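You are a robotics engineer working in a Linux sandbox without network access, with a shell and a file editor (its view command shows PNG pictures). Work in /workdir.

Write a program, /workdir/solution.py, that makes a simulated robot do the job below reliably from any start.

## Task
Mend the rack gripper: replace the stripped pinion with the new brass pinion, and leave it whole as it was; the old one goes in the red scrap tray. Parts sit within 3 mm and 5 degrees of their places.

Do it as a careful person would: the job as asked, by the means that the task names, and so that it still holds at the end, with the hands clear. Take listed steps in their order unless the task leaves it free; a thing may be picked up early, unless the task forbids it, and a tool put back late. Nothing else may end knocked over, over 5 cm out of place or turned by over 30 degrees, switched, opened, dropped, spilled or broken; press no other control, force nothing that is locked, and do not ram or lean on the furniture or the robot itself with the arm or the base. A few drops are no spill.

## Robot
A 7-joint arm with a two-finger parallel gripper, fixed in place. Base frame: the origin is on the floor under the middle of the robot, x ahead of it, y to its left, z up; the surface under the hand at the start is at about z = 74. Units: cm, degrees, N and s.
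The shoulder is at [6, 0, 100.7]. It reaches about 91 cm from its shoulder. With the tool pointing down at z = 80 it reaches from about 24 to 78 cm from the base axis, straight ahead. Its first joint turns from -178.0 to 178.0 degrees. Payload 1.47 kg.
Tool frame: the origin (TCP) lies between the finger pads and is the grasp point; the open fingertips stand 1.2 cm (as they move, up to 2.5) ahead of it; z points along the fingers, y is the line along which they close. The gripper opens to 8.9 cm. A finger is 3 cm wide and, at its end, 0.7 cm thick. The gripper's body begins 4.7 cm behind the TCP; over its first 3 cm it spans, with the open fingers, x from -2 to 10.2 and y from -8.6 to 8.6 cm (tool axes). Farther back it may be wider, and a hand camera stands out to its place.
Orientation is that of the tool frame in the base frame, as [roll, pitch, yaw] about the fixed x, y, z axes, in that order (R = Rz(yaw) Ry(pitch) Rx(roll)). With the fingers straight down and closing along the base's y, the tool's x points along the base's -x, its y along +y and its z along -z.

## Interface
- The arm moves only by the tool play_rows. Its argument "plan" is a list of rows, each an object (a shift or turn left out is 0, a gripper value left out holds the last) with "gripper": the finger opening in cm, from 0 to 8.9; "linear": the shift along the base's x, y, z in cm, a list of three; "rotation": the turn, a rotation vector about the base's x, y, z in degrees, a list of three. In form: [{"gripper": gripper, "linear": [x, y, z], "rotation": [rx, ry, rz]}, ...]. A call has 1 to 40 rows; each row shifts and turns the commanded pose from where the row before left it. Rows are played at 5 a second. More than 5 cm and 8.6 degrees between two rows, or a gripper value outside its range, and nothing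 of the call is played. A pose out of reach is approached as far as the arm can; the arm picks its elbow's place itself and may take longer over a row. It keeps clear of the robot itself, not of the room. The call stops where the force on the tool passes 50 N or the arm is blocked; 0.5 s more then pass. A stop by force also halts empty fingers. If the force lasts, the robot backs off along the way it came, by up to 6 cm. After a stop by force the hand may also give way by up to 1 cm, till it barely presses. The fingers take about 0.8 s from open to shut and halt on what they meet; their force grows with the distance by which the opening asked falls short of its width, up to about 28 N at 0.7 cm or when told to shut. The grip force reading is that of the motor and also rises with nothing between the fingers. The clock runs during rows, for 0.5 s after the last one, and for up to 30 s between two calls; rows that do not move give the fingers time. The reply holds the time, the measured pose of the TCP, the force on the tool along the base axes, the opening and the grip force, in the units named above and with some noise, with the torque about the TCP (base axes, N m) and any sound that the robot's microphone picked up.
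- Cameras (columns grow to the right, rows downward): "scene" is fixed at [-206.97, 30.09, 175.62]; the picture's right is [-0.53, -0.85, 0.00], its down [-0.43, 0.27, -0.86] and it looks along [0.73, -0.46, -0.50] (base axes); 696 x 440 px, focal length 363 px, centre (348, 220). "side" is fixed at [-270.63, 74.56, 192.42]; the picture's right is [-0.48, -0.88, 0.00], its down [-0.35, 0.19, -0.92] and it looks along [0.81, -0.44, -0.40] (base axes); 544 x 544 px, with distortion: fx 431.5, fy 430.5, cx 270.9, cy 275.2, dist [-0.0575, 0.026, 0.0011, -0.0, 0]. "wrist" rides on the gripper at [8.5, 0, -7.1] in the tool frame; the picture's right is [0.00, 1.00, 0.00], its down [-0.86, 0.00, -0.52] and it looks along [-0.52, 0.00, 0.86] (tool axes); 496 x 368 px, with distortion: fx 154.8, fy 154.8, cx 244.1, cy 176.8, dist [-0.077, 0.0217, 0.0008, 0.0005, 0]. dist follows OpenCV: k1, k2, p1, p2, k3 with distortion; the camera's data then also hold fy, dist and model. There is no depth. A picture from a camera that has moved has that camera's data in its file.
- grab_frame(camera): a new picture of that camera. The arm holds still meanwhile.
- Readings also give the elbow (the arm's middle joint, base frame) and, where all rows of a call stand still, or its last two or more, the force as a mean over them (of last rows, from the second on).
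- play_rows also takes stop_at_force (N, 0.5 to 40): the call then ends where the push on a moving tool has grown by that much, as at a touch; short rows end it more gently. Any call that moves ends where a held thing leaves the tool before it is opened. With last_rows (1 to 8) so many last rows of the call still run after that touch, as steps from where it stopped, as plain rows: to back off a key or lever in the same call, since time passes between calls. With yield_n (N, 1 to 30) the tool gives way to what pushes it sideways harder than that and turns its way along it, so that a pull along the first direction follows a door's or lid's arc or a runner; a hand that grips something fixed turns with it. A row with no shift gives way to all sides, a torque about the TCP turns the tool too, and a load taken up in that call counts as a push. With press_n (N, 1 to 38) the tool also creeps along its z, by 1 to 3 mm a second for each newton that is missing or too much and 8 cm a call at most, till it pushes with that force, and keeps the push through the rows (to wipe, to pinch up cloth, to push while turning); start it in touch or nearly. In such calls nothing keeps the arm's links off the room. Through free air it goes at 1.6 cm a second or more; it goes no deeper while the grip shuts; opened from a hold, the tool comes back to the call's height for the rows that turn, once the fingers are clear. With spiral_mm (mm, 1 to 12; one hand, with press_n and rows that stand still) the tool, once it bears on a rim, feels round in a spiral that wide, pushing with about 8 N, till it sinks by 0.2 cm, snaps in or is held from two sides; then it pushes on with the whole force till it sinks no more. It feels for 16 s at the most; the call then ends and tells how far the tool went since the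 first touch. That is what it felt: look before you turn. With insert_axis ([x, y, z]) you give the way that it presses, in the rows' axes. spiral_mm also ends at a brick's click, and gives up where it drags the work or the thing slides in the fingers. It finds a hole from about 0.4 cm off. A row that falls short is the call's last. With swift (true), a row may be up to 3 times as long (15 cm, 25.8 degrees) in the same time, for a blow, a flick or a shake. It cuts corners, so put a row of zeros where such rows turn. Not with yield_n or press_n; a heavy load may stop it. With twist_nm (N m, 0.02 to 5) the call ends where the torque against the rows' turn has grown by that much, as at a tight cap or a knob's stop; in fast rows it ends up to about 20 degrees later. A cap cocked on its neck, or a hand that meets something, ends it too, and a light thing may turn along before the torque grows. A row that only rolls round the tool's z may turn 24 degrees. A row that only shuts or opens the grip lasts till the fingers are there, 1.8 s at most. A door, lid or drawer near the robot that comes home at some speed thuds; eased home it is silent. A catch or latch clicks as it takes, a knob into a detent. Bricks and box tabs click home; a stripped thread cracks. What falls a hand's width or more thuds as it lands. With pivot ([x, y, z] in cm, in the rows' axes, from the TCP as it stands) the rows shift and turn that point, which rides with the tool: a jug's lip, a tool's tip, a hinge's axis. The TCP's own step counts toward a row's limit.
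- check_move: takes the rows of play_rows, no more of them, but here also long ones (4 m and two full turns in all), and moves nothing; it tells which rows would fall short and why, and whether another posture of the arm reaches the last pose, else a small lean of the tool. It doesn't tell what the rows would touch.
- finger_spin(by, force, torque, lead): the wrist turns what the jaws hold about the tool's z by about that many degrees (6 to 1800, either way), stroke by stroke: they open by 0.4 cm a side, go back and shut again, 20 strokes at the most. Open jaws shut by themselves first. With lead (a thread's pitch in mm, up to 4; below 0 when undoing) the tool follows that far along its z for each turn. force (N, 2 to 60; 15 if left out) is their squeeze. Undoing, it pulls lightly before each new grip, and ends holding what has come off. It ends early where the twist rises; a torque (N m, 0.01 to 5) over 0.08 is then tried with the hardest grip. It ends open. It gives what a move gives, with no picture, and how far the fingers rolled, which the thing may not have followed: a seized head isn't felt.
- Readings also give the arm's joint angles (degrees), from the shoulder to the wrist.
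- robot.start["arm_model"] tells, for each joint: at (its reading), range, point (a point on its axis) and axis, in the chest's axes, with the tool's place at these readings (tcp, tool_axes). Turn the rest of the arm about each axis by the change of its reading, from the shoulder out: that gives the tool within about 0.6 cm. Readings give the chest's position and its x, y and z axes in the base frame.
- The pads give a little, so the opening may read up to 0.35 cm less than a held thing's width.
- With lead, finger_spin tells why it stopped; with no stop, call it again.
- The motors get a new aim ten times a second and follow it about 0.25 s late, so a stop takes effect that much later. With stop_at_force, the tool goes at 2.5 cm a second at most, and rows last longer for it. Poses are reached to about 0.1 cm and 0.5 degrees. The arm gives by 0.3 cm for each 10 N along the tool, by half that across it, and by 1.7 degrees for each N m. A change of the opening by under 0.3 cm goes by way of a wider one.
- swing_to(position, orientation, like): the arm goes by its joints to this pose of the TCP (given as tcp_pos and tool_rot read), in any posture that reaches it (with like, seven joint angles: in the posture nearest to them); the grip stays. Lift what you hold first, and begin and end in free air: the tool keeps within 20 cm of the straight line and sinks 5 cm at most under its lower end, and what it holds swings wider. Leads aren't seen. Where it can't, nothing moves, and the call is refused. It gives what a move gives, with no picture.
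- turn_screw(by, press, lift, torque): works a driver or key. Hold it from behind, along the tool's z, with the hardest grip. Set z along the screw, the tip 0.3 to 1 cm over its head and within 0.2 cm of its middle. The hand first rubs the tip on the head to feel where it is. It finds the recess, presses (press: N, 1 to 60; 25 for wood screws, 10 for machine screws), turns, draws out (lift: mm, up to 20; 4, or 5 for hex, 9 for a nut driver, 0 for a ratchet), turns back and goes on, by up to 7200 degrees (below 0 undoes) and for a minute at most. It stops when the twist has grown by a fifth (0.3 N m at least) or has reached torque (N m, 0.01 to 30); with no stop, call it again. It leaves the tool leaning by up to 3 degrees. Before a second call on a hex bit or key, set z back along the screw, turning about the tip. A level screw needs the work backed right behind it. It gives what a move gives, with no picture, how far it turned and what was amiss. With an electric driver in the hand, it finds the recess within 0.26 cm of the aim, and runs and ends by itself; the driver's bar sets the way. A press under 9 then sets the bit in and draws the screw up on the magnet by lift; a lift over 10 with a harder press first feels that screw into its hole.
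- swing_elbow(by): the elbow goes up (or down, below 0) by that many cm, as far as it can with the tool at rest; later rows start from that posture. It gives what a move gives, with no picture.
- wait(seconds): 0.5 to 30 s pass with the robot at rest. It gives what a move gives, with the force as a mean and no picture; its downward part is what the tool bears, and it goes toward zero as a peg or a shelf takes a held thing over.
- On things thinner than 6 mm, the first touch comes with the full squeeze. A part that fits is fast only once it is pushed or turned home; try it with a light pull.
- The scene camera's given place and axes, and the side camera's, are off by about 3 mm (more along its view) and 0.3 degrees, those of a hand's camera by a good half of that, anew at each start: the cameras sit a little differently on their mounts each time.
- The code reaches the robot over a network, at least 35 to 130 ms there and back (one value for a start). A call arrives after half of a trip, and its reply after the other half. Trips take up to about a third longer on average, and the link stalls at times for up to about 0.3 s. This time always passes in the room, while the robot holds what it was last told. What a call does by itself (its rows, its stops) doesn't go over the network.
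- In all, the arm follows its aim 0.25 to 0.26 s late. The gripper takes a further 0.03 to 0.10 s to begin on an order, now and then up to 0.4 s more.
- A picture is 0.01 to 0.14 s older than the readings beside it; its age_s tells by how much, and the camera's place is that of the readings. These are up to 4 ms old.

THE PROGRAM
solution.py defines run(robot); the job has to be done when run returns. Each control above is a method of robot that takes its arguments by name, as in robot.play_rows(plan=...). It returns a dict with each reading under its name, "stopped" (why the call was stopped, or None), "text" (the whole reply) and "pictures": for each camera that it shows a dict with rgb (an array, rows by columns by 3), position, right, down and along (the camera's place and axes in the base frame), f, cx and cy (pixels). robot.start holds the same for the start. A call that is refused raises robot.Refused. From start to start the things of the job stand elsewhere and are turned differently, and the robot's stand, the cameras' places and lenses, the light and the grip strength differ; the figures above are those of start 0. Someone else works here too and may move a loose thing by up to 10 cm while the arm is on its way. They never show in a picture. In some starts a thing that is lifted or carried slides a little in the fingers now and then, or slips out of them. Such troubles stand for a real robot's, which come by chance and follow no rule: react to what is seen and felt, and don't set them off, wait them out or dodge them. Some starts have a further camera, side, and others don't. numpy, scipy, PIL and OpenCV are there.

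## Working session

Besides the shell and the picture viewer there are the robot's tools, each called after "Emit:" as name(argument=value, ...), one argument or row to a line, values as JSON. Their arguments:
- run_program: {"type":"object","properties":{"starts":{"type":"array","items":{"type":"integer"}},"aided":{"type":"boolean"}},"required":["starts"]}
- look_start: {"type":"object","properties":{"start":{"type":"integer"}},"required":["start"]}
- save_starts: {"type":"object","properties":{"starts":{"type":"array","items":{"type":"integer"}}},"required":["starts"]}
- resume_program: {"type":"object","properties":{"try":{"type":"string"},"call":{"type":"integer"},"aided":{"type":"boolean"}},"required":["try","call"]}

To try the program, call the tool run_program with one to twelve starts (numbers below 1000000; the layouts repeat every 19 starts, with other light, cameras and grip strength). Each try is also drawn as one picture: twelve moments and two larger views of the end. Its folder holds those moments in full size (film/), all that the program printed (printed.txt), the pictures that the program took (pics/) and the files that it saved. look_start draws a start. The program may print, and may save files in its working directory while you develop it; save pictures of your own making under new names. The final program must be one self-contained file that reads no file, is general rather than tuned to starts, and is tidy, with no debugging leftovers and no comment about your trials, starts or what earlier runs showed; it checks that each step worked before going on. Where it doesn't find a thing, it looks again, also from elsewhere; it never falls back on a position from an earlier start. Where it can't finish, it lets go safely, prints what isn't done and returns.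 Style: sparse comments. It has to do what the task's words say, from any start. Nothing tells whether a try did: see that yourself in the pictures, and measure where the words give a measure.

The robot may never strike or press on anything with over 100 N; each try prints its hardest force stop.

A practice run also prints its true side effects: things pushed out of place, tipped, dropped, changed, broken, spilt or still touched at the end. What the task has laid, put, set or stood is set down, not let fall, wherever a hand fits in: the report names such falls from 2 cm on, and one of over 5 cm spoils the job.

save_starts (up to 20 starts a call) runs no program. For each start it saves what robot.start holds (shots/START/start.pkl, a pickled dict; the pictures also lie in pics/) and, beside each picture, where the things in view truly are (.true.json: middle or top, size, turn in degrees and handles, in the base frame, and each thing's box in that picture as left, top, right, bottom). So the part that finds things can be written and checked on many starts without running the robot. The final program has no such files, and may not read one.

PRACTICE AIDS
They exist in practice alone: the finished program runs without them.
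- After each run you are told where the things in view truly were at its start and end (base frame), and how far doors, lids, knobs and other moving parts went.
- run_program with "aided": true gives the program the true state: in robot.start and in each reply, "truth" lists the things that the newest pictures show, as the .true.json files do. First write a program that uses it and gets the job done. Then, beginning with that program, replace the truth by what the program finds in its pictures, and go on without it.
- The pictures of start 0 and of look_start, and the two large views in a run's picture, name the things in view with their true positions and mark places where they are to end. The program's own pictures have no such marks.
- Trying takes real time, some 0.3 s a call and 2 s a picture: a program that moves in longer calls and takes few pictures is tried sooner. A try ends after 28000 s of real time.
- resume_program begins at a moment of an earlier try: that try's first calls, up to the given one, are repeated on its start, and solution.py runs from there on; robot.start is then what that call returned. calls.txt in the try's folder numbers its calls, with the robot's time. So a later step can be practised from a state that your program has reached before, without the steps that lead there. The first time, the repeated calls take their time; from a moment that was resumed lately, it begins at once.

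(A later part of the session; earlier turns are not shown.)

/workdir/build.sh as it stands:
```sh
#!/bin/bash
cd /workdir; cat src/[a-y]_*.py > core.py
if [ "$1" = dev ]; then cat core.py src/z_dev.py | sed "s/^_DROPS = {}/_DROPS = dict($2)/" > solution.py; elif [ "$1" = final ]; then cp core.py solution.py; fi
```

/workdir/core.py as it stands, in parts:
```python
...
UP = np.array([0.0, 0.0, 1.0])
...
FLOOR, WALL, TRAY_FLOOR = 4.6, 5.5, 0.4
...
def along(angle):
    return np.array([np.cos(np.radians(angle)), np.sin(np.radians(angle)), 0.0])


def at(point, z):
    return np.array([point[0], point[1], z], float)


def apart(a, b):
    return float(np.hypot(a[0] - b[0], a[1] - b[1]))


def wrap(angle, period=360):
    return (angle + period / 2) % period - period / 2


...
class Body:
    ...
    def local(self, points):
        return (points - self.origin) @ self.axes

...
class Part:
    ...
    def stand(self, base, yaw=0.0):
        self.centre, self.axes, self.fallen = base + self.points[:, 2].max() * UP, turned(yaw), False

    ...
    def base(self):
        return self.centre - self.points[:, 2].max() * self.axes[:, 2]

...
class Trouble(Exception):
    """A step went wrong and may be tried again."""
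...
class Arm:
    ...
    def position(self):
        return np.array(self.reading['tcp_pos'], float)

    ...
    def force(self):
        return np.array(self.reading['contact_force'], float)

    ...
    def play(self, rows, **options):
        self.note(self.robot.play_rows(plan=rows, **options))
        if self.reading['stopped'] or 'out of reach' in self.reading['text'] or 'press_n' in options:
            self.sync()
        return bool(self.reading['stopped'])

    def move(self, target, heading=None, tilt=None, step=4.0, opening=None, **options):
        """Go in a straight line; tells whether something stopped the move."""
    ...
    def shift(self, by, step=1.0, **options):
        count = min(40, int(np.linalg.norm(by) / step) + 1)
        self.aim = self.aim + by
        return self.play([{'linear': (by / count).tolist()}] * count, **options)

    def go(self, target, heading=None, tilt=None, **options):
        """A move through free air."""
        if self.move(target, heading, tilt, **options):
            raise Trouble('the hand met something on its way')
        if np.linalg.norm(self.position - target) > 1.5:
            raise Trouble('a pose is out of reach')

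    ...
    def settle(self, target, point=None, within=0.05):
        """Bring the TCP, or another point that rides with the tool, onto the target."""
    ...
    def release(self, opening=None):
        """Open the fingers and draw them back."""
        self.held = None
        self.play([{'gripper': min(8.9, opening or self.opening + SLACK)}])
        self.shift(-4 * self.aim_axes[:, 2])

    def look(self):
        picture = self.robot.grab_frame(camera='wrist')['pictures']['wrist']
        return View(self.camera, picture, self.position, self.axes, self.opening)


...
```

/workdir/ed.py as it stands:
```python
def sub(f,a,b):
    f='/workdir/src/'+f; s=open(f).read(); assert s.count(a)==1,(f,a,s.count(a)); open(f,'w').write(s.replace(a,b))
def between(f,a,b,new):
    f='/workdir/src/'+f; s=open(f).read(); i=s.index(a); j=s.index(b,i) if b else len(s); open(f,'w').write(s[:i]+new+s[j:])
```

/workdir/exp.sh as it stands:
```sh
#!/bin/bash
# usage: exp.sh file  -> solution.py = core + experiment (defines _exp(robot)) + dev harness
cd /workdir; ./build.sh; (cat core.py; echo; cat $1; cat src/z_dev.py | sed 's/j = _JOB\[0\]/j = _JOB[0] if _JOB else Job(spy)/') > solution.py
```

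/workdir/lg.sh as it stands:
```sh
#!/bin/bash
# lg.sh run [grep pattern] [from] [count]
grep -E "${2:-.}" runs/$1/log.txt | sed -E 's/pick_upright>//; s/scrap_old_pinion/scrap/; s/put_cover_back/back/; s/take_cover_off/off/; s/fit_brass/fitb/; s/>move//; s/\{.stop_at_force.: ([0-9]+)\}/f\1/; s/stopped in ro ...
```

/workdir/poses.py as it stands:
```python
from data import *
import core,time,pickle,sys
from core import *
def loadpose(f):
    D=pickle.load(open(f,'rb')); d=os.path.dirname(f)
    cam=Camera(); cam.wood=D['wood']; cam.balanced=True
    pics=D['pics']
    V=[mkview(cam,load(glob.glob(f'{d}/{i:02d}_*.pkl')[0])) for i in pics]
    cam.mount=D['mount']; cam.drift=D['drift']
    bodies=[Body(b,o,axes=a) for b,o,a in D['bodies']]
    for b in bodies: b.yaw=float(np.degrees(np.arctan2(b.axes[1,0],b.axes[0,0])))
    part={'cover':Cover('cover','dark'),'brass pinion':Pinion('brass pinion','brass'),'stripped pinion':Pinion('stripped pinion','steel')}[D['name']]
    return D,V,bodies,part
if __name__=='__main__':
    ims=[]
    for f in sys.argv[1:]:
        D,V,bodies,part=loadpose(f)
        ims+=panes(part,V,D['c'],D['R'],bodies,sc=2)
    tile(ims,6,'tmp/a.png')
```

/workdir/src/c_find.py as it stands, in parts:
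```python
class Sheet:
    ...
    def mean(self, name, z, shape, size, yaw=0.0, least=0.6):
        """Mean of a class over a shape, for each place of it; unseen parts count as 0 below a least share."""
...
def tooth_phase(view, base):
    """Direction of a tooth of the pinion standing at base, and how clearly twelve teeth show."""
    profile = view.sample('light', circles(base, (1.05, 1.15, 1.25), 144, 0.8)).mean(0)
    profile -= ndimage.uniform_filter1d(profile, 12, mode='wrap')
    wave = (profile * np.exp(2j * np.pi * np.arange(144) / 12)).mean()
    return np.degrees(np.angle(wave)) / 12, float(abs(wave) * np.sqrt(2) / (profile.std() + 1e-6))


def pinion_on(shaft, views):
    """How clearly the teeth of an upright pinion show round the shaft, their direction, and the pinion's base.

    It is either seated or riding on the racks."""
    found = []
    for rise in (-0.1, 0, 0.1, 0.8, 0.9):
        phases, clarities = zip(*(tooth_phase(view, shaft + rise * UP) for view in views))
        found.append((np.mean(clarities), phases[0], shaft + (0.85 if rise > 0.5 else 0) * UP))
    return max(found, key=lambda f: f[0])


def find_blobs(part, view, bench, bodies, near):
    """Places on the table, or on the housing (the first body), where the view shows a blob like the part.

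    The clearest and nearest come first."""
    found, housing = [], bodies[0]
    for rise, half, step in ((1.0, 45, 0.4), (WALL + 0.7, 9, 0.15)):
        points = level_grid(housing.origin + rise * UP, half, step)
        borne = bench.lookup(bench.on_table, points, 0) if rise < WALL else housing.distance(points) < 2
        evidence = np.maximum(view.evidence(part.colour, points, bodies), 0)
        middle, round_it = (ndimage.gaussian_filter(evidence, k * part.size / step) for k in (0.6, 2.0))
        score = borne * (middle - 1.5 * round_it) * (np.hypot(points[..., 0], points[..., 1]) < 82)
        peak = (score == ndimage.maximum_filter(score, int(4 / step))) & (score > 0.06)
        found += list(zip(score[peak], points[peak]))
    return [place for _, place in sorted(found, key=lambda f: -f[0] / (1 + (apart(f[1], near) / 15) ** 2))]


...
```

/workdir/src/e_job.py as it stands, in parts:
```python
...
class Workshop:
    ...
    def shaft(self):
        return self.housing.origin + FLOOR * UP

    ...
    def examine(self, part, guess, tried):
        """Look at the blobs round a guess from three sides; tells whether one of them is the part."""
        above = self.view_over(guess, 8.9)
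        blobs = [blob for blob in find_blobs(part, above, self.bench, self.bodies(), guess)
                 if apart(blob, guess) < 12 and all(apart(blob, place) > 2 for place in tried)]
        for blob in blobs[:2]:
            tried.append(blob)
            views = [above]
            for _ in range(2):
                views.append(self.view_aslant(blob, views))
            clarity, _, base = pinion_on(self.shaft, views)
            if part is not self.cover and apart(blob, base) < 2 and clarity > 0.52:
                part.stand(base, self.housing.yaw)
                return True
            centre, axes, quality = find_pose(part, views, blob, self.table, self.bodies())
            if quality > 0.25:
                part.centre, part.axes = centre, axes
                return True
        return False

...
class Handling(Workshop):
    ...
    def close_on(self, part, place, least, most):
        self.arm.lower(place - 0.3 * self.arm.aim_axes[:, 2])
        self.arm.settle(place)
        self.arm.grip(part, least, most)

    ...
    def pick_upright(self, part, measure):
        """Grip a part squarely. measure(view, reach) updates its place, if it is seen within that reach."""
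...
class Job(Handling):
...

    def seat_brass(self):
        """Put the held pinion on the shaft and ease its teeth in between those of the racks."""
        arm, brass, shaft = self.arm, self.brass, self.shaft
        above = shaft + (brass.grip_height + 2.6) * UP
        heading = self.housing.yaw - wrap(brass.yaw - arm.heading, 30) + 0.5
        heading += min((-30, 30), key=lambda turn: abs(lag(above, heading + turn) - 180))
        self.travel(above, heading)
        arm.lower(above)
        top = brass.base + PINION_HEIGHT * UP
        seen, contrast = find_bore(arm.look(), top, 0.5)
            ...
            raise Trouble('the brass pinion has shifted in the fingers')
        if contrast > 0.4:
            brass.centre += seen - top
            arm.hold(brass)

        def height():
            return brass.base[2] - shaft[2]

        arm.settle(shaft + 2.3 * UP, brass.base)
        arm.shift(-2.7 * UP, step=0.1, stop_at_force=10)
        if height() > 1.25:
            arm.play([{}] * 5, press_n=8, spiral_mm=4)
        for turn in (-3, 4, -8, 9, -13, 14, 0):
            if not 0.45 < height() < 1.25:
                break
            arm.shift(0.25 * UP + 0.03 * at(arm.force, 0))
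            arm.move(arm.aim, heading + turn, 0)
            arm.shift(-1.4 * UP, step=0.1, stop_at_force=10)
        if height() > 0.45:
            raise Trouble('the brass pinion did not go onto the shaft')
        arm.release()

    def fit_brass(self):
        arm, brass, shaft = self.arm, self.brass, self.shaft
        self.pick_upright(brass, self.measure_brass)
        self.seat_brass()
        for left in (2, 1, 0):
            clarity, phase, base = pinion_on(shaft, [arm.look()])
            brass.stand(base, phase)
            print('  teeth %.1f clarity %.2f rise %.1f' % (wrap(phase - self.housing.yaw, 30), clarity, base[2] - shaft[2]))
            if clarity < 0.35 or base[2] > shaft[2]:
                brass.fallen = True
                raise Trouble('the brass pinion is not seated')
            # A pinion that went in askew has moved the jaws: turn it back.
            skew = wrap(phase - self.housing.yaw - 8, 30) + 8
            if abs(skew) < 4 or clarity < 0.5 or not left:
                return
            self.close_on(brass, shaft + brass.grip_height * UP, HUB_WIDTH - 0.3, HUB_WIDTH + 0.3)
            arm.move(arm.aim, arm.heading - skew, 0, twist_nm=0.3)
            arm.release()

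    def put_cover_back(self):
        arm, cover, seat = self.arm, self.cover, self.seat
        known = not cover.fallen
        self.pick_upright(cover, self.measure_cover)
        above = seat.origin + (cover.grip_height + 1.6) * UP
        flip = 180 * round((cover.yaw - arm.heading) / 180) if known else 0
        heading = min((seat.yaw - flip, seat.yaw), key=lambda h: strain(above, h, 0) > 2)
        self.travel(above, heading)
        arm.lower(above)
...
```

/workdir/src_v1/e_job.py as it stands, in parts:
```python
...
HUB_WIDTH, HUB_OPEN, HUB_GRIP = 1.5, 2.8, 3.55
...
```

Emit:
run_program(
  starts=[30,31,34,32],
  aided=true,
)

```text
start 30: the program ran to its end; ended at 195 s after 130 calls; force stops 0; side effects: none; picture: runs/020_start30/film.png
truly, at the start (base frame, cm): brass pinion middle [32.1, 45.5, 75.0], turned -170.0 degrees; gear cover middle [40.9, 49.4, 80.3], turned -45.0 degrees; red scrap tray top [24.6, 60.0, 74.4], turned -45.0 degrees; red lead middle [66.2, 8.2, 74.3]; black gripper jaw middle [45.0, 46.2, 80.4], slid to 0.0 (shut 0.0, open 2.0)
truly, at the end (base frame, cm): gear cover middle [40.9, 49.4, 80.3], turned -45.0 degrees; stripped pinion middle [24.3, 60.1, 75.4], turned -30.0 degrees; red scrap tray top [24.6, 60.0, 74.4], turned -45.0 degrees; black gripper jaw middle [45.0, 46.2, 80.4], slid to -0.0 (shut 0.0, open 2.0); grey gripper jaw middle [36.7, 52.5, 80.4], slid to -0.0 (shut 0.0, open 2.0); gripper leaflet middle [51.7, 70.4, 87.3], turned -59.0 degrees; red scrap tray middle [24.6, 60.0, 75.4], turned -45.0 degrees
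truly, parts that move: black gripper jaw slides from 0 (shut) to 20 (open) mm: 0 at the start, 0 to 0 on the way, -0 at the end; grey gripper jaw slides from 0 (shut) to 20 (open) mm: 0 at the start, 0 to 0 on the way, -0 at the end
Trying to fit the brass pinion: the brass pinion slipped out of the fingers.
  pose brass pic 19 [33.1 45.9 75. ] tilt 0 q 0.83 | true ([33.1, 45.9, 75.0], 0)
  teeth 1.1 clarity 0.80 rise 0.0
  held cover [ 0.01 -0.05  0.01] -0.2
  cover rise -0.11 0.88
Done: the brass pinion is fitted, the cover is back on and the stripped pinion is in the tray.
calls 130 pics 28 cpu 18 t 195.0 housing [40.86 49.36 73.99] 314.9 seat [40.9  49.34 79.49]

start 31: the program ran to its end; ended at 140 s after 101 calls; force stops 0; side effects: none; picture: runs/020_start31/film.png
truly, at the start (base frame, cm): brass pinion middle [25.6, 49.9, 75.0], turned -175.0 degrees; gear cover middle [26.7, 63.5, 80.3], turned -45.0 degrees; red scrap tray top [10.5, 74.1, 74.4], turned -45.0 degrees; grey gripper jaw middle [22.6, 66.7, 80.4], slid to 0.0 (shut 0.0, open 2.0); black gripper jaw middle [30.9, 60.3, 80.4], slid to 0.0 (shut 0.0, open 2.0)
truly, at the end (base frame, cm): gear cover middle [26.7, 63.5, 80.3], turned -45.0 degrees; stripped pinion middle [10.4, 74.2, 75.4], turned -23.0 degrees; red scrap tray top [10.5, 74.2, 74.4], turned -45.0 degrees; black gripper jaw middle [30.9, 60.3, 80.4], slid to 0.0 (shut 0.0, open 2.0); grey gripper jaw middle [22.6, 66.7, 80.4], slid to 0.0 (shut 0.0, open 2.0); red scrap tray middle [10.5, 74.2, 75.4], turned -45.0 degrees; gripper leaflet middle [39.0, 91.4, 87.3], turned -38.0 degrees
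truly, parts that move: grey gripper jaw slides from 0 (shut) to 20 (open) mm: 0 at the start, 0 to 0 on the way, 0 at the end; black gripper jaw slides from 0 (shut) to 20 (open) mm: 0 at the start, 0 to 0 on the way, 0 at the end
  teeth 0.8 clarity 0.80 rise 0.0
  held cover [-0.1  -0.01  0.04] -0.5
  cover rise -0.04 0.93
Done: the brass pinion is fitted, the cover is back on and the stripped pinion is in the tray.
calls 101 pics 21 cpu 14 t 139.8 housing [26.72 63.51 73.96] 314.8 seat [26.7  63.46 79.46]

start 34: the program ran to its end; ended at 224 s after 126 calls; force stops 0; side effects: none; picture: runs/020_start34/film.png
truly, at the start (base frame, cm): brass pinion middle [54.5, 6.5, 75.0], turned 10.0 degrees; gear cover middle [48.8, 11.0, 80.3], turned -90.0 degrees; red scrap tray top [44.8, 30.0, 74.4], turned -90.0 degrees; black gripper jaw middle [49.5, 5.8, 80.4], slid to 0.0 (shut 0.0, open 2.0); grey gripper jaw middle [48.1, 16.2, 80.4], slid to 0.0 (shut 0.0, open 2.0); gripper leaflet middle [68.7, 19.4, 87.3], turned -91.0 degrees; red scrap tray middle [44.8, 30.0, 75.4], turned -90.0 degrees
truly, at the end (base frame, cm): gear cover middle [48.8, 11.0, 80.3], turned -90.0 degrees; stripped pinion middle [44.8, 30.1, 75.4], turned -60.0 degrees; red scrap tray top [44.8, 30.0, 74.4], turned -90.0 degrees; grey gripper jaw middle [48.1, 16.2, 80.4], slid to -0.0 (shut 0.0, open 2.0); black gripper jaw middle [49.5, 5.8, 80.4], slid to -0.0 (shut 0.0, open 2.0); gripper leaflet middle [68.7, 19.4, 87.3], turned -91.0 degrees; red scrap tray middle [44.8, 30.0, 75.4], turned -90.0 degrees
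truly, parts that move: black gripper jaw slides from 0 (shut) to 20 (open) mm: 0 at the start, 0 to 0 on the way, -0 at the end; grey gripper jaw slides from 0 (shut) to 20 (open) mm: 0 at the start, 0 to 0 on the way, -0 at the end
Trying to fit the brass pinion: the brass pinion does not stand free where it was.
  pose brass pic 16 [54.6  6.6 75. ] tilt 0 q 0.82 | true ([54.5, 6.5, 75.0], 0)
  pose brass pic 19 [44.3 -4.1 75. ] tilt 0 q 0.77 | true ([44.3, -4.1, 75.0], 0)
  teeth 0.9 clarity 0.83 rise 0.0
  held cover [-0.05  0.02  0.02] -0.4
  cover rise -0.01 0.91
Done: the brass pinion is fitted, the cover is back on and the stripped pinion is in the tray.
calls 126 pics 28 cpu 22 t 224.2 housing [48.78 11.02 74.  ] 270.0 seat [48.76 10.96 79.5 ]

start 32: the program ran to its end; ended at 315 s after 200 calls; force stops 0; side effects: none; picture: runs/020_start32/film.png
truly, at the start (base frame, cm): brass pinion middle [35.7, 43.4, 75.0], turned -84.0 degrees; gear cover middle [19.7, 56.4, 80.3], turned -45.0 degrees; red scrap tray top [14.7, 44.5, 74.4], turned -29.0 degrees; red scrap tray middle [14.7, 44.5, 75.4], turned -29.0 degrees; grey gripper jaw middle [15.5, 59.6, 80.4], slid to 0.0 (shut 0.0, open 2.0); black gripper jaw middle [23.8, 53.3, 80.4], slid to 0.0 (shut 0.0, open 2.0)
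truly, at the end (base frame, cm): brass pinion middle [19.6, 56.4, 79.6], turned 139.0 degrees; gear cover middle [19.7, 56.4, 80.3], turned -44.0 degrees; stripped pinion middle [14.6, 44.7, 75.4], turned -45.0 degrees; red scrap tray top [14.7, 44.5, 74.4], turned -29.0 degrees; grey gripper jaw middle [15.5, 59.6, 80.4], slid to 0.05 (shut 0.0, open 2.0); black gripper jaw middle [23.8, 53.3, 80.4], slid to 0.05 (shut 0.0, open 2.0); gripper leaflet middle [30.9, 75.8, 87.3], turned -37.0 degrees; red scrap tray middle [14.7, 44.5, 75.4], turned -29.0 degrees
truly, parts that move: grey gripper jaw slides from 0 (shut) to 20 (open) mm: 0 at the start, 0 to 0.5 on the way, 0.5 at the end; black gripper jaw slides from 0 (shut) to 20 (open) mm: 0 at the start, 0 to 0.5 on the way, 0.5 at the end
Trying to fit the brass pinion: the brass pinion did not go onto the shaft.
  pose brass pic 18 [34.6 50.6 75. ] tilt 0 q 0.90 | true ([34.6, 50.6, 75.0], 0)
Trying to fit the brass pinion: the brass pinion slipped out of the fingers.
  pose brass pic 23 [37.  44.1 75.1] tilt 118 q 0.85 | true ([37.0, 44.0, 75.1], 119)
  pose brass pic 26 [43.3 44.6 75. ] tilt 0 q 0.79 | true ([43.3, 44.6, 75.0], 0)
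  teeth 4.0 clarity 0.81 rise 0.0
  held cover [-0.01 -0.06  0.35] 0.5
  cover rise -0.07 0.85
Done: the brass pinion is fitted, the cover is back on and the stripped pinion is in the tray.
calls 200 pics 35 cpu 23 t 315.3 housing [19.66 56.44 73.98] 315.1 seat [19.73 56.41 79.48]
```

```bash
cd /workdir && ./lg.sh 020_start32 "seat_brass|empty_hand|close_jaws" 1 60 | sed -E 's/ J \[[^]]*\]//; s/fitb>//' | cut -c1-170
```

```text
59 seat_brass>travel>go 6  t 94.8 at [35.78,43.33,88.23] [-179.9,0.1,-173.9] F [0.4,-0.5,-0.5] w 1.46   
60 seat_brass>travel>go 11  t 97.7 at [19.63,56.48,88.16] [-180.0,-0.1,105.3] F [0.2,0.0,0.3] w 1.46   
61 seat_brass>lower 8 f5 t 100.0 at [19.62,56.56,84.63] [180.0,-0.1,105.4] F [0.1,0.3,-0.1] w 1.46   
   PIC 15 fitb-seat_brass [('brass pinion',[-0.06,-0.04,2.53],-165.0,0)]
63 seat_brass>settle>shift 1  t 100.9 at [19.62,56.53,84.46] [180.0,-0.1,105.4] F [-0.2,0.7,-0.9] w 1.46   
64 seat_brass>settle>shift 1  t 101.7 at [19.62,56.54,84.59] [180.0,-0.2,105.4] F [-0.1,-0.4,-0.4] w 1.46   
65 seat_brass>settle>shift 1  t 102.5 at [19.62,56.54,84.57] [180.0,-0.2,105.4] F [-0.6,1.0,-0.8] w 1.46   
66 seat_brass>settle>shift 1  t 103.3 at [19.63,56.53,84.43] [-179.9,-0.1,105.4] F [0.8,0.2,1.2] w 1.46   
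67 seat_brass>settle>shift 1  t 104.1 at [19.55,56.59,84.52] [180.0,-0.2,105.4] F [1.3,0.4,-0.4] w 1.46   
68 seat_brass>shift 28 f10 t 108.9 at [19.63,56.58,83.03] [180.0,-0.2,105.5] F [0.7,-2.2,0.7] w 1.46 STOP21 the force on the tool 
69 seat_brass>shift 1  t 109.7 at [19.61,56.57,83.21] [179.9,-0.3,105.4] F [1.6,1.6,-1.4] w 1.46   
70 seat_brass 1  t 110.5 at [19.59,56.56,83.3] [179.8,0.0,102.6] F [2.3,2.2,-1.7] w 1.46   
71 seat_brass>shift 14 f10 t 112.9 at [19.61,56.56,83.06] [179.9,0.1,102.7] F [1.7,0.4,0.8] w 1.46 STOP9 the force on the tool 
72 seat_brass>shift 1  t 113.7 at [19.63,56.55,83.25] [179.9,0.1,102.7] F [-0.2,0.2,-1.2] w 1.46   
73 seat_brass 1  t 114.5 at [19.61,56.55,83.25] [179.9,0.1,109.3] F [-0.3,-0.1,0.0] w 1.46   
74 seat_brass>shift 14 f10 t 117.2 at [19.61,56.56,82.88] [179.9,0.0,109.3] F [0.5,0.5,0.4] w 1.46 STOP10 the force on the tool 
75 seat_brass>shift 1  t 118.0 at [19.61,56.56,83.2] [179.9,0.1,109.2] F [0.2,0.1,-0.7] w 1.46   
76 seat_brass 2  t 119.0 at [19.64,56.58,83.15] [-179.7,0.2,97.8] F [0.8,0.4,-0.1] w 1.46   
77 seat_brass>shift 14 f10 t 121.1 at [19.65,56.57,83.06] [-179.7,0.2,97.9] F [0.2,0.0,1.2] w 1.46 STOP8 the force on the tool 
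78 seat_brass>shift 1  t 121.9 at [19.65,56.58,83.27] [-179.7,0.2,97.9] F [-0.1,-0.5,-0.8] w 1.46   
79 seat_brass 3  t 123.1 at [19.61,56.57,83.32] [-179.8,0.2,114.3] F [0.0,-2.4,1.0] w 1.46   
80 seat_brass>shift 14 f10 t 125.9 at [19.6,56.56,82.85] [180.0,0.1,114.2] F [-0.7,-1.4,0.0] w 1.46 STOP11 the force on the tool 
81 seat_brass>shift 1  t 126.7 at [19.6,56.54,83.05] [-180.0,-0.1,114.3] F [-0.7,1.7,-0.2] w 1.46   
82 seat_brass 3  t 127.9 at [19.63,56.56,83.14] [-179.9,0.0,92.8] F [-0.7,-0.7,-0.3] w 1.46   
83 seat_brass>shift 14 f10 t 130.0 at [19.63,56.57,82.88] [-179.9,-0.1,92.8] F [-0.1,0.1,0.3] w 1.46 STOP7 the force on the tool 
84 seat_brass>shift 1  t 130.8 at [19.66,56.57,82.95] [-179.8,-0.2,92.9] F [-0.6,2.7,-3.0] w 1.46   
85 seat_brass 4  t 132.2 at [19.58,56.56,83.06] [-179.9,-0.1,119.6] F [0.2,1.3,-2.2] w 1.46   
86 seat_brass>shift 14 f10 t 134.6 at [19.58,56.53,82.88] [-179.9,-0.1,119.5] F [0.1,-0.3,1.1] w 1.46 STOP9 the force on the tool 
87 seat_brass>shift 1  t 135.4 at [19.58,56.53,82.96] [179.9,-0.1,119.6] F [-2.9,-1.3,-1.3] w 1.46   
88 seat_brass 2  t 136.4 at [19.61,56.57,83.09] [179.8,0.0,105.9] F [-0.7,-1.0,-0.4] w 1.46   
89 seat_brass>shift 14 f10 t 138.6 at [19.59,56.57,83.04] [179.8,0.0,106.0] F [0.1,0.3,0.3] w 1.46 STOP8 the force on the tool 
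90 empty_hand>pull>shift 13 f22 t 141.8 at [19.61,56.48,85.49] [179.7,0.0,106.0] F [-0.5,-0.2,-0.7] w 1.46   
91 empty_hand>park>travel>go 2  t 143.8 at [19.63,56.48,88.05] [179.8,0.1,106.0] F [0.9,-0.5,-1.2] w 1.46   
92 empty_hand>park>travel>go 7  t 146.0 at [34.62,50.49,88.03] [179.9,0.1,125.1] F [-0.5,-0.1,-0.8] w 1.46   
93 empty_hand>park>set_down>lower 19 f5 t 150.4 at [34.62,50.5,79.25] [179.9,0.0,125.0] F [0.2,1.0,-0.5] w 1.46   
94 empty_hand>park>set_down>shift 18 f4 t 153.9 at [34.61,50.62,77.65] [179.9,0.0,125.1] F [0.4,-0.4,0.7] w 1.46 STOP14 the force on the tool 
95 empty_hand>park>set_down>release 1  t 154.9 at [34.52,50.55,77.67] [179.9,0.0,125.1] F [-0.3,-0.7,0.8] w 2.76   
96 empty_hand>park>set_down>release>shift 5  t 156.5 at [34.71,50.62,81.63] [179.9,0.0,125.1] F [-0.9,0.2,0.5] w 2.76   
115 seat_brass>travel>go 6  t 181.1 at [34.65,50.43,88.15] [180.0,0.1,23.5] F [0.2,-0.1,-0.7] w 0.03   
116 seat_brass>travel>go>note 2  t 182.3 at [34.68,50.45,88.5] [180.0,0.1,23.5] F [0.0,-0.4,-0.6] w 1.0   
154 seat_brass>travel>go 6  t 248.3 at [43.17,44.5,88.14] [180.0,0.2,32.8] F [-0.6,0.5,-0.3] w 1.46   
155 seat_brass>travel>go 11  t 251.2 at [19.64,56.45,88.29] [179.9,0.3,105.6] F [0.5,-0.8,-1.2] w 1.46   
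156 seat_brass>lower 8 f5 t 253.4 at [19.53,56.38,84.72] [179.9,0.3,105.6] F [0.1,-0.6,0.0] w 1.46   
   PIC 29 fitb-seat_brass [('brass pinion',[0.14,-0.0,2.62],136.0,0)]
158 seat_brass>settle>shift 1  t 254.3 at [19.59,56.31,84.57] [-180.0,0.3,105.6] F [-0.4,-0.6,0.5] w 1.46   
159 seat_brass>settle>shift 1  t 255.1 at [19.6,56.45,84.46] [-180.0,0.3,105.6] F [-0.5,-0.2,0.2] w 1.46   
160 seat_brass>settle>shift 1  t 255.9 at [19.63,56.45,84.5] [179.9,0.3,105.6] F [0.0,-0.5,-1.5] w 1.46   
161 seat_brass>settle>shift 1  t 256.7 at [19.7,56.37,84.5] [179.9,0.3,105.5] F [0.4,0.5,-0.4] w 1.46   
162 seat_brass>settle>shift 1  t 257.5 at [19.63,56.45,84.48] [179.9,0.3,105.6] F [0.3,0.0,0.7] w 1.46   
163 seat_brass>shift 28 f10 t 262.7 at [19.68,56.36,82.88] [179.9,0.2,105.6] F [-0.4,-0.2,0.4] w 1.46 STOP23 the force on the tool 
164 seat_brass>shift 1  t 263.5 at [19.66,56.4,82.98] [179.9,0.2,105.6] F [0.7,0.4,-2.1] w 1.46   
165 seat_brass 1  t 264.3 at [19.66,56.43,83.14] [179.9,0.4,102.8] F [0.4,-2.3,0.4] w 1.46   
166 seat_brass>shift 14 f10 t 266.8 at [19.66,56.38,82.87] [179.9,0.2,102.9] F [-0.4,-0.8,1.2] w 1.46 STOP10 the force on the tool 
167 seat_brass>shift 1  t 267.6 at [19.66,56.38,82.97] [179.9,0.1,102.4] F [0.2,0.7,-1.7] w 1.46   
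168 seat_brass 1  t 268.4 at [19.67,56.36,83.13] [179.9,-0.6,109.0] F [1.9,1.8,-1.7] w 1.46   
169 seat_brass>shift 14 f10 t 272.0 at [19.68,56.31,82.12] [-180.0,-0.4,109.0] F [0.1,-1.0,0.7] w 1.46 STOP14 the force on the tool 
170 seat_brass>release 1  t 273.8 at [19.68,56.32,82.12] [180.0,-0.4,109.5] F [0.4,0.1,0.6] w 2.81   
171 seat_brass>release>shift 5  t 275.4 at [19.68,56.29,86.1] [180.0,-0.5,109.5] F [0.7,0.2,0.0] w 2.81   
```

```bash
cd /workdir && cat tmp/e1.py | head -30; sed -n 64,72p runs/020_start32/calls.txt | cut -c1-160
```

```text
def run(robot):
    arm=Arm(robot)
    def tr(tag):
        o=robot.grab_frame(camera='wrist')
        for t in o['truth']:
            if 'cover' in t['name']: print(tag,arm.reading['time_s'],np.round(arm.position,1),'w',arm.opening,arm.reading['finger_force'],np.round(arm.axes.T@(t['centre']-arm.position),2),t['centre'],t['yaw'],t['tilt'],arm.reading['stopped'] and 'STOP',arm.reading.get('heard'))
    tr('a')
    arm.play([{'gripper':arm.opening-0.25}]); tr('eased')
    arm.move(np.array([30.22,52.78,88.5]),step=2)
    arm.move(np.array([45.2,51.3,88.4]),step=2.5); tr('c')
    if not arm.reading['stopped']: arm.move(np.array([45.2,51.3,77]),step=.5,stop_at_force=5); tr('d')
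    robot.wait(seconds=1); tr('e')
    print({k:v for k,v in robot.start.items() if k=='arm_model'})
    arm.play([{'gripper':6.7}])
    arm.move(np.array([45.2,51.3,92]))
    p=np.array([36.,32.,92.])
    arm.move(p,azimuth(p)-90)
    for lg in (90,130,180,270):
        for tl in (30,-62,0):
            arm.move(at(p,84 if tl else 88),azimuth(p)-lg,tl); print(lg,tl,np.round(arm.position,1),np.round(arm.reading['joint angles']),arm.reading['elbow'],arm.reading['stopped'],'REACH' if 'out of reach' in arm.reading['text'] else '',arm.reading['time_s'])
            if tl==-62: robot.wait(seconds=4)
64 101.7 s play_rows
65 102.5 s play_rows
66 103.3 s play_rows
67 104.1 s play_rows
68 108.9 s play_rows
69 109.7 s play_rows
70 110.5 s play_rows
71 112.9 s play_rows
72 113.7 s play_rows
```

```bash
cd /workdir && cat > tmp/e2.py <<'E'
def run(robot):
    arm=Arm(robot); U,V=along(-45),along(45); C=np.array([19.66,56.44,0]); h0=arm.heading
    def uv(): d=arm.position-C; return '(%.2f %.2f z%.2f th%.1f)'%(d@U,d@V,d[2],wrap(arm.reading['tool_rot'][2]-105))
    print('start',uv(),h0)
    arm.shift(0.3*UP)
    for D,n in ((U,'u'),(V,'v')):
        p=arm.position
        for s in (1,-1):
            out=[]
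            for k in range(5):
                arm.aim=arm.aim+s*0.08*D
                arm.play([{'linear':(s*0.08*D).tolist()},{},{},{}]); out.append('%.2f:%.1f'%((arm.position-C)@D,arm.force@D))
                if abs(arm.force@D)>6: break
            print(n,s,out)
            arm.move(p); arm.settle(p)
    print('end',uv()); print(arm.reading['text'][:600])
E
./exp.sh tmp/e2.py
```

```text
(no output)
```

Emit:
resume_program(
  try="020_start32",
  call=68,
  aided=true,
)

```text
start 32: the program crashed; ended at 107 s after 0 calls; force stops 0; side effects: gr pinion is still touched; picture: runs/021_start32/film.png
truly, at the start (base frame, cm): brass pinion middle [35.7, 43.4, 75.0], turned -84.0 degrees; gear cover middle [19.7, 56.4, 80.3], turned -45.0 degrees; red scrap tray top [14.7, 44.5, 74.4], turned -29.0 degrees; red scrap tray middle [14.7, 44.5, 75.4], turned -29.0 degrees; grey gripper jaw middle [15.5, 59.6, 80.4], slid to 0.0 (shut 0.0, open 2.0); black gripper jaw middle [23.8, 53.3, 80.4], slid to 0.0 (shut 0.0, open 2.0)
truly, at the end (base frame, cm): brass pinion middle [19.6, 56.8, 81.3], turned -174.0 degrees; gear cover middle [4.7, 56.6, 74.8], turned -45.0 degrees; stripped pinion middle [14.6, 44.8, 75.4], turned -45.0 degrees; red scrap tray top [14.7, 44.5, 74.4], turned -29.0 degrees; grey gripper jaw middle [15.5, 59.6, 80.4], slid to 0.0 (shut 0.0, open 2.0); black gripper jaw middle [23.8, 53.3, 80.4], slid to 0.0 (shut 0.0, open 2.0); red scrap tray middle [14.7, 44.5, 75.4], turned -29.0 degrees; gripper leaflet middle [30.9, 75.8, 87.3], turned -37.0 degrees; red wire reel middle [62.4, 58.9, 75.2], turned 135.0 degrees
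truly, parts that move: grey gripper jaw slides from 0 (shut) to 20 (open) mm: 0 at the start, 0 to 0 on the way, 0 at the end; black gripper jaw slides from 0 (shut) to 20 (open) mm: 0 at the start, 0 to 0 on the way, 0 at the end
Traceback (most recent call last):
  File "solution.py", line 1499, in run
    spy = _Spy(robot); t0 = _time.process_time()
  File "solution.py", line 1440, in __init__
    s.rng = np.random.default_rng(int(robot.start['pictures']['scene']['rgb'].sum()) % 100000)
                                      ~~~~~~~~~~~~~~~~~~~~~~~^^^^^^^^^
KeyError: 'scene'
```

```bash
cd /workdir && sed -i "s/int(robot.start\['pictures'\]\['scene'\]\['rgb'\].sum()) % 100000/int(_time.time() * 10) % 100000/" src/z_dev.py && cat > tmp/e2.py <<'E'
def run(robot):
    arm=Arm(robot); U,V=along(-45),along(45); C=np.array([19.66,56.44,0])
    def tr():
        o=robot.grab_frame(camera='wrist'); t=[t for t in o['truth'] if t['name']=='brass pinion'][0]
        return np.array(t['centre'])-arm.position,t['yaw'],t['tilt']
    off,yaw,tilt=tr(); print('off',off,yaw,tilt)
    arm.move(arm.aim,arm.heading-wrap(yaw+45,30)+1)
    arm.settle(at(C-off,arm.position[2]))
    arm.shift(-2.7*UP,step=.1,stop_at_force=10); print(arm.position,tr())
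    if arm.position[2]<82.5: arm.shift(1.0*UP)
    else: arm.shift(0.3*UP)
    for D,n in ((U,'u'),(V,'v')):
        p=arm.position
        for s in (1,-1):
            out=[]
            for k in range(6):
                arm.aim=arm.aim+s*0.06*D
                arm.play([{'linear':(s*0.06*D).tolist()},{},{},{}]); out.append('%.2f:%.1f'%((arm.position+off-C)@D,arm.force@D))
                if abs(arm.force@D)>6: break
            print(n,s,out)
            arm.move(p); arm.settle(p)
    print(arm.position,tr())
E
./exp.sh tmp/e2.py
```

```text
(no output)
```

Emit:
resume_program(
  try="020_start32",
  call=63,
  aided=true,
)

```text
start 32: the program crashed; ended at 101 s after 1 calls; force stops 0; side effects: gr pinion is still touched; picture: runs/022_start32/film.png
truly, at the start (base frame, cm): brass pinion middle [35.7, 43.4, 75.0], turned -84.0 degrees; gear cover middle [19.7, 56.4, 80.3], turned -45.0 degrees; red scrap tray top [14.7, 44.5, 74.4], turned -29.0 degrees; red scrap tray middle [14.7, 44.5, 75.4], turned -29.0 degrees; grey gripper jaw middle [15.5, 59.6, 80.4], slid to 0.0 (shut 0.0, open 2.0); black gripper jaw middle [23.8, 53.3, 80.4], slid to 0.0 (shut 0.0, open 2.0)
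truly, at the end (base frame, cm): brass pinion middle [19.7, 56.7, 81.9], turned -165.0 degrees; gear cover middle [4.7, 56.6, 74.8], turned -45.0 degrees; stripped pinion middle [14.6, 44.8, 75.4], turned -45.0 degrees; red scrap tray top [14.7, 44.5, 74.4], turned -29.0 degrees; grey gripper jaw middle [15.5, 59.6, 80.4], slid to 0.0 (shut 0.0, open 2.0); black gripper jaw middle [23.8, 53.3, 80.4], slid to 0.0 (shut 0.0, open 2.0); red scrap tray middle [14.7, 44.5, 75.4], turned -29.0 degrees; gripper leaflet middle [30.9, 75.8, 87.3], turned -37.0 degrees; red wire reel middle [62.4, 58.9, 75.2], turned 135.0 degrees
truly, parts that move: grey gripper jaw slides from 0 (shut) to 20 (open) mm: 0 at the start, 0 to 0 on the way, 0 at the end; black gripper jaw slides from 0 (shut) to 20 (open) mm: 0 at the start, 0 to 0 on the way, 0 at the end
off [ 0.    0.14 -2.45] -165.0 0
calls 1 pics 1 cpu 0 t 100.4 housing None None seat None
Traceback (most recent call last):
  File "solution.py", line 1507, in run
    _run(spy)
    ~~~~^^^^^
  File "solution.py", line 1423, in run
    arm.move(arm.aim,arm.heading-wrap(yaw+45,30)+1)
    ~~~~~~~~^^^^^^^^^^^^^^^^^^^^^^^^^^^^^^^^^^^^^^^
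  File "solution.py", line 745, in move
    return any(self.play(rows[first:first + 40], **options) for first in range(0, count, 40))
  File "solution.py", line 745, in <genexpr>
    return any(self.play(rows[first:first + 40], **options) for first in range(0, count, 40))
               ~~~~~~~~~^^^^^^^^^^^^^^^^^^^^^^^^^^^^^^^^^^^
  File "solution.py", line 723, in play
    self.note(self.robot.play_rows(plan=rows, **options))
              ~~~~~~~~~~~~~~~~~~~~^^^^^^^^^^^^^^^^^^^^^^
  File "solution.py", line 1476, in call
    o = s.drop(kw) if name == 'play_rows' and s.due() else getattr(s.r, name)(**kw); s.n += 1
                                              ~~~~~^^
  File "solution.py", line 1460, in due
    part = _JOB[0].arm.held
           ~~~~^^^
IndexError: list index out of range
```

```bash
cd /workdir && sed -i "s/part = _JOB\[0\].arm.held/part = _JOB and _JOB[0].arm.held/" src/z_dev.py && ./exp.sh tmp/e2.py
```

```text
(no output)
```

Emit:
resume_program(
  try="020_start32",
  call=63,
  aided=true,
)

```text
start 32: the program ran to its end; ended at 142 s after 32 calls; force stops 0; side effects: gr pinion is still touched; picture: runs/023_start32/film.png
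truly, at the start (base frame, cm): brass pinion middle [35.7, 43.4, 75.0], turned -84.0 degrees; gear cover middle [19.7, 56.4, 80.3], turned -45.0 degrees; red scrap tray top [14.7, 44.5, 74.4], turned -29.0 degrees; red scrap tray middle [14.7, 44.5, 75.4], turned -29.0 degrees; grey gripper jaw middle [15.5, 59.6, 80.4], slid to 0.0 (shut 0.0, open 2.0); black gripper jaw middle [23.8, 53.3, 80.4], slid to 0.0 (shut 0.0, open 2.0)
truly, at the end (base frame, cm): brass pinion middle [19.6, 56.4, 80.3], turned -164.0 degrees; gear cover middle [4.7, 56.6, 74.8], turned -45.0 degrees; stripped pinion middle [14.6, 44.8, 75.4], turned -45.0 degrees; red scrap tray top [14.7, 44.5, 74.4], turned -29.0 degrees; black gripper jaw middle [23.8, 53.3, 80.4], slid to 0.0 (shut 0.0, open 2.0); grey gripper jaw middle [15.5, 59.6, 80.4], slid to 0.0 (shut 0.0, open 2.0); red scrap tray middle [14.7, 44.5, 75.4], turned -29.0 degrees; gripper leaflet middle [30.9, 75.8, 87.3], turned -37.0 degrees; red wire reel middle [62.4, 58.9, 75.2], turned 135.0 degrees
truly, parts that move: grey gripper jaw slides from 0 (shut) to 20 (open) mm: 0 at the start, 0 to 0 on the way, 0 at the end; black gripper jaw slides from 0 (shut) to 20 (open) mm: 0 at the start, 0 to 0 on the way, 0 at the end
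off [ 0.    0.14 -2.45] -165.0 0
[19.67 56.38 82.  ] (array([-0.07,  0.12, -2.4 ]), -164.0, 0)
u 1 ['-0.05:1.8', '-0.02:0.9', '-0.01:-0.7', '-0.00:-2.7', '-0.00:-1.9', '0.01:-2.8']
u -1 ['-0.06:3.3', '-0.07:3.7', '-0.08:6.7']
v 1 ['0.05:-0.2', '0.06:-1.9', '0.08:-2.5', '0.08:-3.1', '0.08:-3.8', '0.09:-4.9']
v -1 ['0.05:1.0', '0.03:1.5', '0.03:1.7', '0.00:3.0', '-0.02:6.1']
[19.63 56.38 82.66] (array([-0.03,  0.02, -2.36]), -164.0, 0)
calls 32 pics 3 cpu 0 t 142.2 housing None None seat None
```

```bash
cd /workdir && cat > tmp/e2.py <<'E'
def run(robot):
    arm=Arm(robot); U,V=along(-45),along(45); C=np.array([19.66,56.44,0])
    def tr():
        o=robot.grab_frame(camera='wrist'); t=[t for t in o['truth'] if t['name']=='brass pinion'][0]
        return np.round(np.array(t['centre'])-arm.position,2),t['yaw'],t['tilt'],[ [v for k,v in t.items() if 'slid' in k or k=='at'] for t in o['truth'] if 'jaw' in t['name']]
    off,yaw,tilt,_=tr(); print('off',off,yaw,tilt)
    h0=arm.heading-wrap(yaw+45,30)
    arm.move(arm.aim,h0+1)
    arm.settle(at(C-off,arm.position[2]))
    arm.shift(-2.7*UP,step=.1,stop_at_force=10); P=arm.position; print(P,tr())
    for du,dv,th in [(0,0,t) for t in (0,-2,-4,2,4,6)]+[(.12,0,0),(-.12,0,0),(0,.12,0),(0,-.12,0),(.12,0,2),(-.12,0,2),(0,.12,2),(0,-.12,2)]:
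        arm.move(at(P,P[2]+1.15),step=.3); arm.move(at(P,P[2]+1.15)+du*U+dv*V,h0+th,0); f=arm.force; d=arm.position-P
        arm.shift(-1.6*UP,step=.1,stop_at_force=10)
        print(du,dv,th,'was %.2f %.2f F %.1f %.1f'%(d@U,d@V,f@U,f@V),'yaw %.1f'%arm.reading['tool_rot'][2],'z %.2f'%(arm.position[2]-P[2]),*tr()[1:])
E
./exp.sh tmp/e2.py
```

```text
(no output)
```

Emit:
resume_program(
  try="020_start32",
  call=63,
  aided=true,
)

```text
start 32: the program ran to its end; ended at 204 s after 65 calls; force stops 0; side effects: gr pinion is still touched; picture: runs/024_start32/film.png
truly, at the start (base frame, cm): brass pinion middle [35.7, 43.4, 75.0], turned -84.0 degrees; gear cover middle [19.7, 56.4, 80.3], turned -45.0 degrees; red scrap tray top [14.7, 44.5, 74.4], turned -29.0 degrees; red scrap tray middle [14.7, 44.5, 75.4], turned -29.0 degrees; grey gripper jaw middle [15.5, 59.6, 80.4], slid to 0.0 (shut 0.0, open 2.0); black gripper jaw middle [23.8, 53.3, 80.4], slid to 0.0 (shut 0.0, open 2.0)
truly, at the end (base frame, cm): brass pinion middle [19.7, 56.4, 79.6], turned -163.0 degrees; gear cover middle [4.7, 56.6, 74.8], turned -45.0 degrees; stripped pinion middle [14.6, 44.8, 75.4], turned -45.0 degrees; red scrap tray top [14.7, 44.5, 74.4], turned -29.0 degrees; black gripper jaw middle [23.8, 53.3, 80.4], slid to 0.02 (shut 0.0, open 2.0); grey gripper jaw middle [15.5, 59.6, 80.4], slid to 0.03 (shut 0.0, open 2.0); red scrap tray middle [14.7, 44.5, 75.4], turned -29.0 degrees; gripper leaflet middle [30.9, 75.8, 87.3], turned -37.0 degrees; red wire reel middle [62.4, 58.9, 75.2], turned 135.0 degrees; red plug middle [50.6, 24.6, 74.6], turned -45.0 degrees
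truly, parts that move: grey gripper jaw slides from 0 (shut) to 20 (open) mm: 0 at the start, 0 to 0.3 on the way, 0.3 at the end; black gripper jaw slides from 0 (shut) to 20 (open) mm: 0 at the start, 0 to 0.2 on the way, 0.2 at the end
off [ 0.    0.14 -2.45] -165.0 0
[19.69 56.37 81.99] (array([ 0.01,  0.13, -2.39]), -164.0, 0, [[], []])
0 0 0 was 0.04 -0.02 F -0.5 -0.2 yaw 105.5 z 0.02 -165.0 0 [[], []]
0 0 -2 was 0.01 -0.01 F 0.3 0.3 yaw 103.5 z 0.02 -167.0 0 [[], []]
0 0 -4 was -0.01 -0.03 F -0.2 -1.1 yaw 101.6 z 0.02 -169.0 0 [[], []]
0 0 2 was -0.00 0.03 F -0.5 -2.6 yaw 107.2 z 0.01 -163.0 0 [[], []]
0 0 4 was 0.08 0.07 F 0.2 -0.5 yaw 109.3 z 0.01 -161.0 0 [[], []]
0 0 6 was 0.01 0.06 F -0.6 -0.4 yaw 111.2 z 1.45 -159.0 2 [[], []]
0.12 0 0 was 0.03 -0.01 F -2.2 -0.9 yaw 105.8 z 0.03 -165.0 1 [[], []]
-0.12 0 0 was -0.04 0.01 F 1.9 -1.2 yaw 105.7 z 0.01 -165.0 1 [[], []]
0 0.12 0 was -0.03 0.01 F 1.3 -1.8 yaw 105.8 z -0.01 -165.0 0 [[], []]
0 -0.12 0 was 0.08 -0.07 F -0.4 0.9 yaw 105.8 z 0.00 -165.0 0 [[], []]
0.12 0 2 was 0.05 -0.05 F -4.0 2.5 yaw 107.7 z 0.20 -163.0 0 [[], []]
-0.12 0 2 was -0.02 -0.04 F -0.6 0.2 yaw 107.7 z 0.16 -163.0 0 [[], []]
0 0.12 2 was -0.02 0.15 F -0.2 -0.4 yaw 107.7 z 1.50 -163.0 1 [[], []]
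0 -0.12 2 was 0.05 0.01 F -3.0 2.1 yaw 107.7 z -0.02 -163.0 0 [[], []]
calls 65 pics 16 cpu 0 t 203.9 housing None None seat None
```

```bash
cd /workdir && ./lg.sh 024_start32 . 24 14 | sed -E 's/ J \[[^]]*\]//' | cut -c1-170;  ./lg.sh 024_start32 . 53 9 | sed -E 's/ J \[[^]]*\]//' | cut -c1-170
```

```text
24 shift 17 f10 t 138.2 at [19.73,56.37,82.0] [180.0,0.1,107.2] F [-1.1,-1.0,2.5] w 1.48   
   PIC 5 tr [('brass pinion',[0.04,-0.02,2.4],-163.0,0)]
26 move 6  t 140.2 at [19.7,56.36,83.49] [-179.8,0.1,107.2] F [-2.7,-1.3,-0.9] w 1.48   
27 move 1  t 141.1 at [19.8,56.36,83.56] [179.7,0.1,109.4] F [-0.2,-0.5,0.0] w 1.48   
28 shift 17 f10 t 145.1 at [19.69,56.35,82.0] [179.7,0.1,109.3] F [-1.1,0.2,0.6] w 1.48   
   PIC 6 tr [('brass pinion',[0.05,0.01,2.4],-161.0,0)]
30 move 6  t 147.0 at [19.73,56.39,83.58] [179.7,0.0,109.3] F [0.0,0.1,-0.9] w 1.48   
31 move 1  t 147.8 at [19.74,56.41,83.56] [179.7,0.1,111.2] F [-0.7,0.2,0.3] w 1.48   
32 shift 17 f10 t 150.2 at [19.67,56.38,83.44] [179.7,0.1,111.2] F [-0.9,-0.6,-0.6] w 1.48 STOP9 the force on the tool 
   PIC 7 tr [('brass pinion',[0.11,0.06,2.44],-159.0,2)]
34 move 2  t 151.3 at [19.71,56.39,83.14] [-179.7,0.3,111.2] F [-2.2,-1.0,-0.9] w 1.48   
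35 move 1  t 152.1 at [19.7,56.34,83.14] [-180.0,-0.2,105.7] F [-2.2,0.9,-1.0] w 1.48   
36 shift 17 f10 t 156.1 at [19.7,56.36,82.02] [179.9,-0.3,105.8] F [-2.7,-1.0,6.5] w 1.48   
   PIC 8 tr [('brass pinion',[0.03,0.01,2.42],-165.0,1)]
   PIC 12 tr [('brass pinion',[0.05,0.02,2.39],-163.0,0)]
54 move 6  t 187.2 at [19.68,56.33,83.65] [-179.9,0.3,107.7] F [-1.0,-0.2,-0.4] w 1.48   
55 move 1  t 188.7 at [19.65,56.36,83.66] [-179.9,0.2,107.7] F [-0.3,0.6,0.2] w 1.48   
56 shift 17 f10 t 192.7 at [19.64,56.38,82.15] [-179.9,0.2,107.7] F [0.5,-0.6,-1.0] w 1.48   
   PIC 13 tr [('brass pinion',[0.04,-0.03,2.45],-163.0,0)]
58 move 6  t 194.6 at [19.68,56.36,83.73] [-179.9,0.2,107.7] F [0.5,0.3,-0.7] w 1.48   
59 move 1  t 195.4 at [19.78,56.49,83.71] [-179.9,0.2,107.7] F [-0.4,-0.1,-0.9] w 1.48   
60 shift 17 f10 t 198.0 at [19.73,56.41,83.49] [-179.9,0.2,107.7] F [0.3,0.2,0.4] w 1.48 STOP10 the force on the tool 
   PIC 14 tr [('brass pinion',[0.1,0.0,2.39],-163.0,1)]
```

```bash
cd /workdir && python3 - <<'E'
from ed import *
between('c_find.py',"def pinion_on(","def find_blobs(",'''def pinion_on(shaft, views):
    """How clearly the teeth of an upright pinion show round the shaft, their direction, and how high it rides."""
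    found = []
    for rise in np.arange(-0.1, 1.15, 0.1):
        phases, clarities = zip(*(tooth_phase(view, shaft + rise * UP) for view in views))
        found.append((np.mean(clarities), phases[0], max(rise, 0.0)))
    return max(found)


''')
f='e_job.py'
sub(f,"""            clarity, _, base = pinion_on(self.shaft, views)
            if part is not self.cover and apart(blob, base) < 2 and clarity > 0.52:
                part.stand(base, self.housing.yaw)
""","""            clarity, _, rise = pinion_on(self.shaft, views)
            if part is not self.cover and apart(blob, self.shaft) < 2 and clarity > 0.54:
                part.stand(self.shaft + rise * UP, self.housing.yaw)
""")
sub(f,'''    def seat_brass(self):
        """Put the held pinion on the shaft and ease its teeth in between those of the racks."""''','''    def put_on_shaft(self):''')
between(f,"""
        def height():""","    def put_cover_back",'''        arm.settle(shaft + 2.3 * UP, brass.base)
        arm.shift(-2.7 * UP, step=0.1, stop_at_force=10)
        if brass.base[2] > shaft[2] + 1.25:
            arm.play([{}] * 5, press_n=8, spiral_mm=4)
        if brass.base[2] > shaft[2] + 1.25:
            raise Trouble('the brass pinion did not go onto the shaft')
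        arm.release()

    def fit_brass(self):
        """On the shaft, a pinion that rides on the racks or has pushed them aside is turned into line."""
        arm, brass = self.arm, self.brass
        self.pick_upright(brass, self.measure_brass)
        self.put_on_shaft()
        heading = arm.heading
        for count, extra in enumerate((0, 3, -3, 7, 12, 0)):
            clarity, phase, rise = pinion_on(self.shaft, [arm.look()])
            brass.stand(self.shaft + rise * UP, phase)
            seated, skew = rise < 0.25, wrap(phase - self.housing.yaw - 8, 30) + 8
            print('  teeth %.1f clarity %.2f rise %.1f' % (skew, clarity, rise))
            if clarity < 0.35:
                break
            if seated and (abs(skew) < 3.5 or count > 2):
                return
            arm.go(arm.aim, heading, 0)
            self.close_on(brass, brass.base + brass.grip_height * UP, HUB_WIDTH - 0.3, HUB_WIDTH + 0.3)
            if not seated:
                arm.shift(0.2 * UP)
            arm.move(arm.aim, heading - (skew if seated else wrap(skew - extra, 30)), 0, twist_nm=0.3)
            arm.shift(-(rise + 0.7) * UP, step=0.1, stop_at_force=10)
            arm.release()
        brass.fallen = True
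        raise Trouble('the brass pinion is not seated')

''')
E
./build.sh; cat > t12.py <<'E'
from poses import *
for f in sys.argv[1:]:
    D,V,bodies,part=loadpose(f); t=D['true']
    if np.hypot(*bodies[0].local(D['guess'])[:2])<4:
        s=bodies[0].origin+FLOOR*UP; c,ph,r=pinion_on(s,V)
        print(f[14:-3],t and bodies[0].local(np.array(t['centre'])).round(1)[2],'%.2f %.1f'%(c,r),end=' | ')
E
python3 t12.py runs/019_start3[024]/pose_*.pk; ./build.sh dev "cov=1,str=1,bra=1"
```

```text
30/pose_25 1.1 0.41 0.1 | 30/pose_27 1.1 0.38 0.4 | 30/pose_44 5.7 0.71 0.0 | 30/pose_47 5.7 0.79 0.1 | 30/pose_60 5.7 0.75 0.0 | 30/pose_63 5.7 0.75 0.1 | 30/pose_78 5.7 0.73 0.1 | 30/pose_81 5.7 0.78 0.0 | 32/pose_22 5.7 0.78 0.0 | 32/pose_25 5.7 0.73 0.1 | 32/pose_28 6.5 0.63 0.9 | 32/pose_38 5.7 0.76 0.1 | 32/pose_41 5.7 0.77 0.1 | 32/pose_51 5.7 0.78 0.1 | 32/pose_54 5.7 0.76 0.0 | 32/pose_57 5.7 0.69 0.0 | 34/pose_26 5.6 0.78 0.0 | 34/pose_36 5.6 0.79 0.1 | 34/pose_39 5.6 0.74 0.0 | 34/pose_42 5.6 0.76 0.1 | 34/pose_52 5.6 0.79 0.0 | 34/pose_55 5.6 0.74 0.0 | 34/pose_58 5.6 0.81 0.0 | 34/pose_61 5.6 0.73 0.0 | 
```

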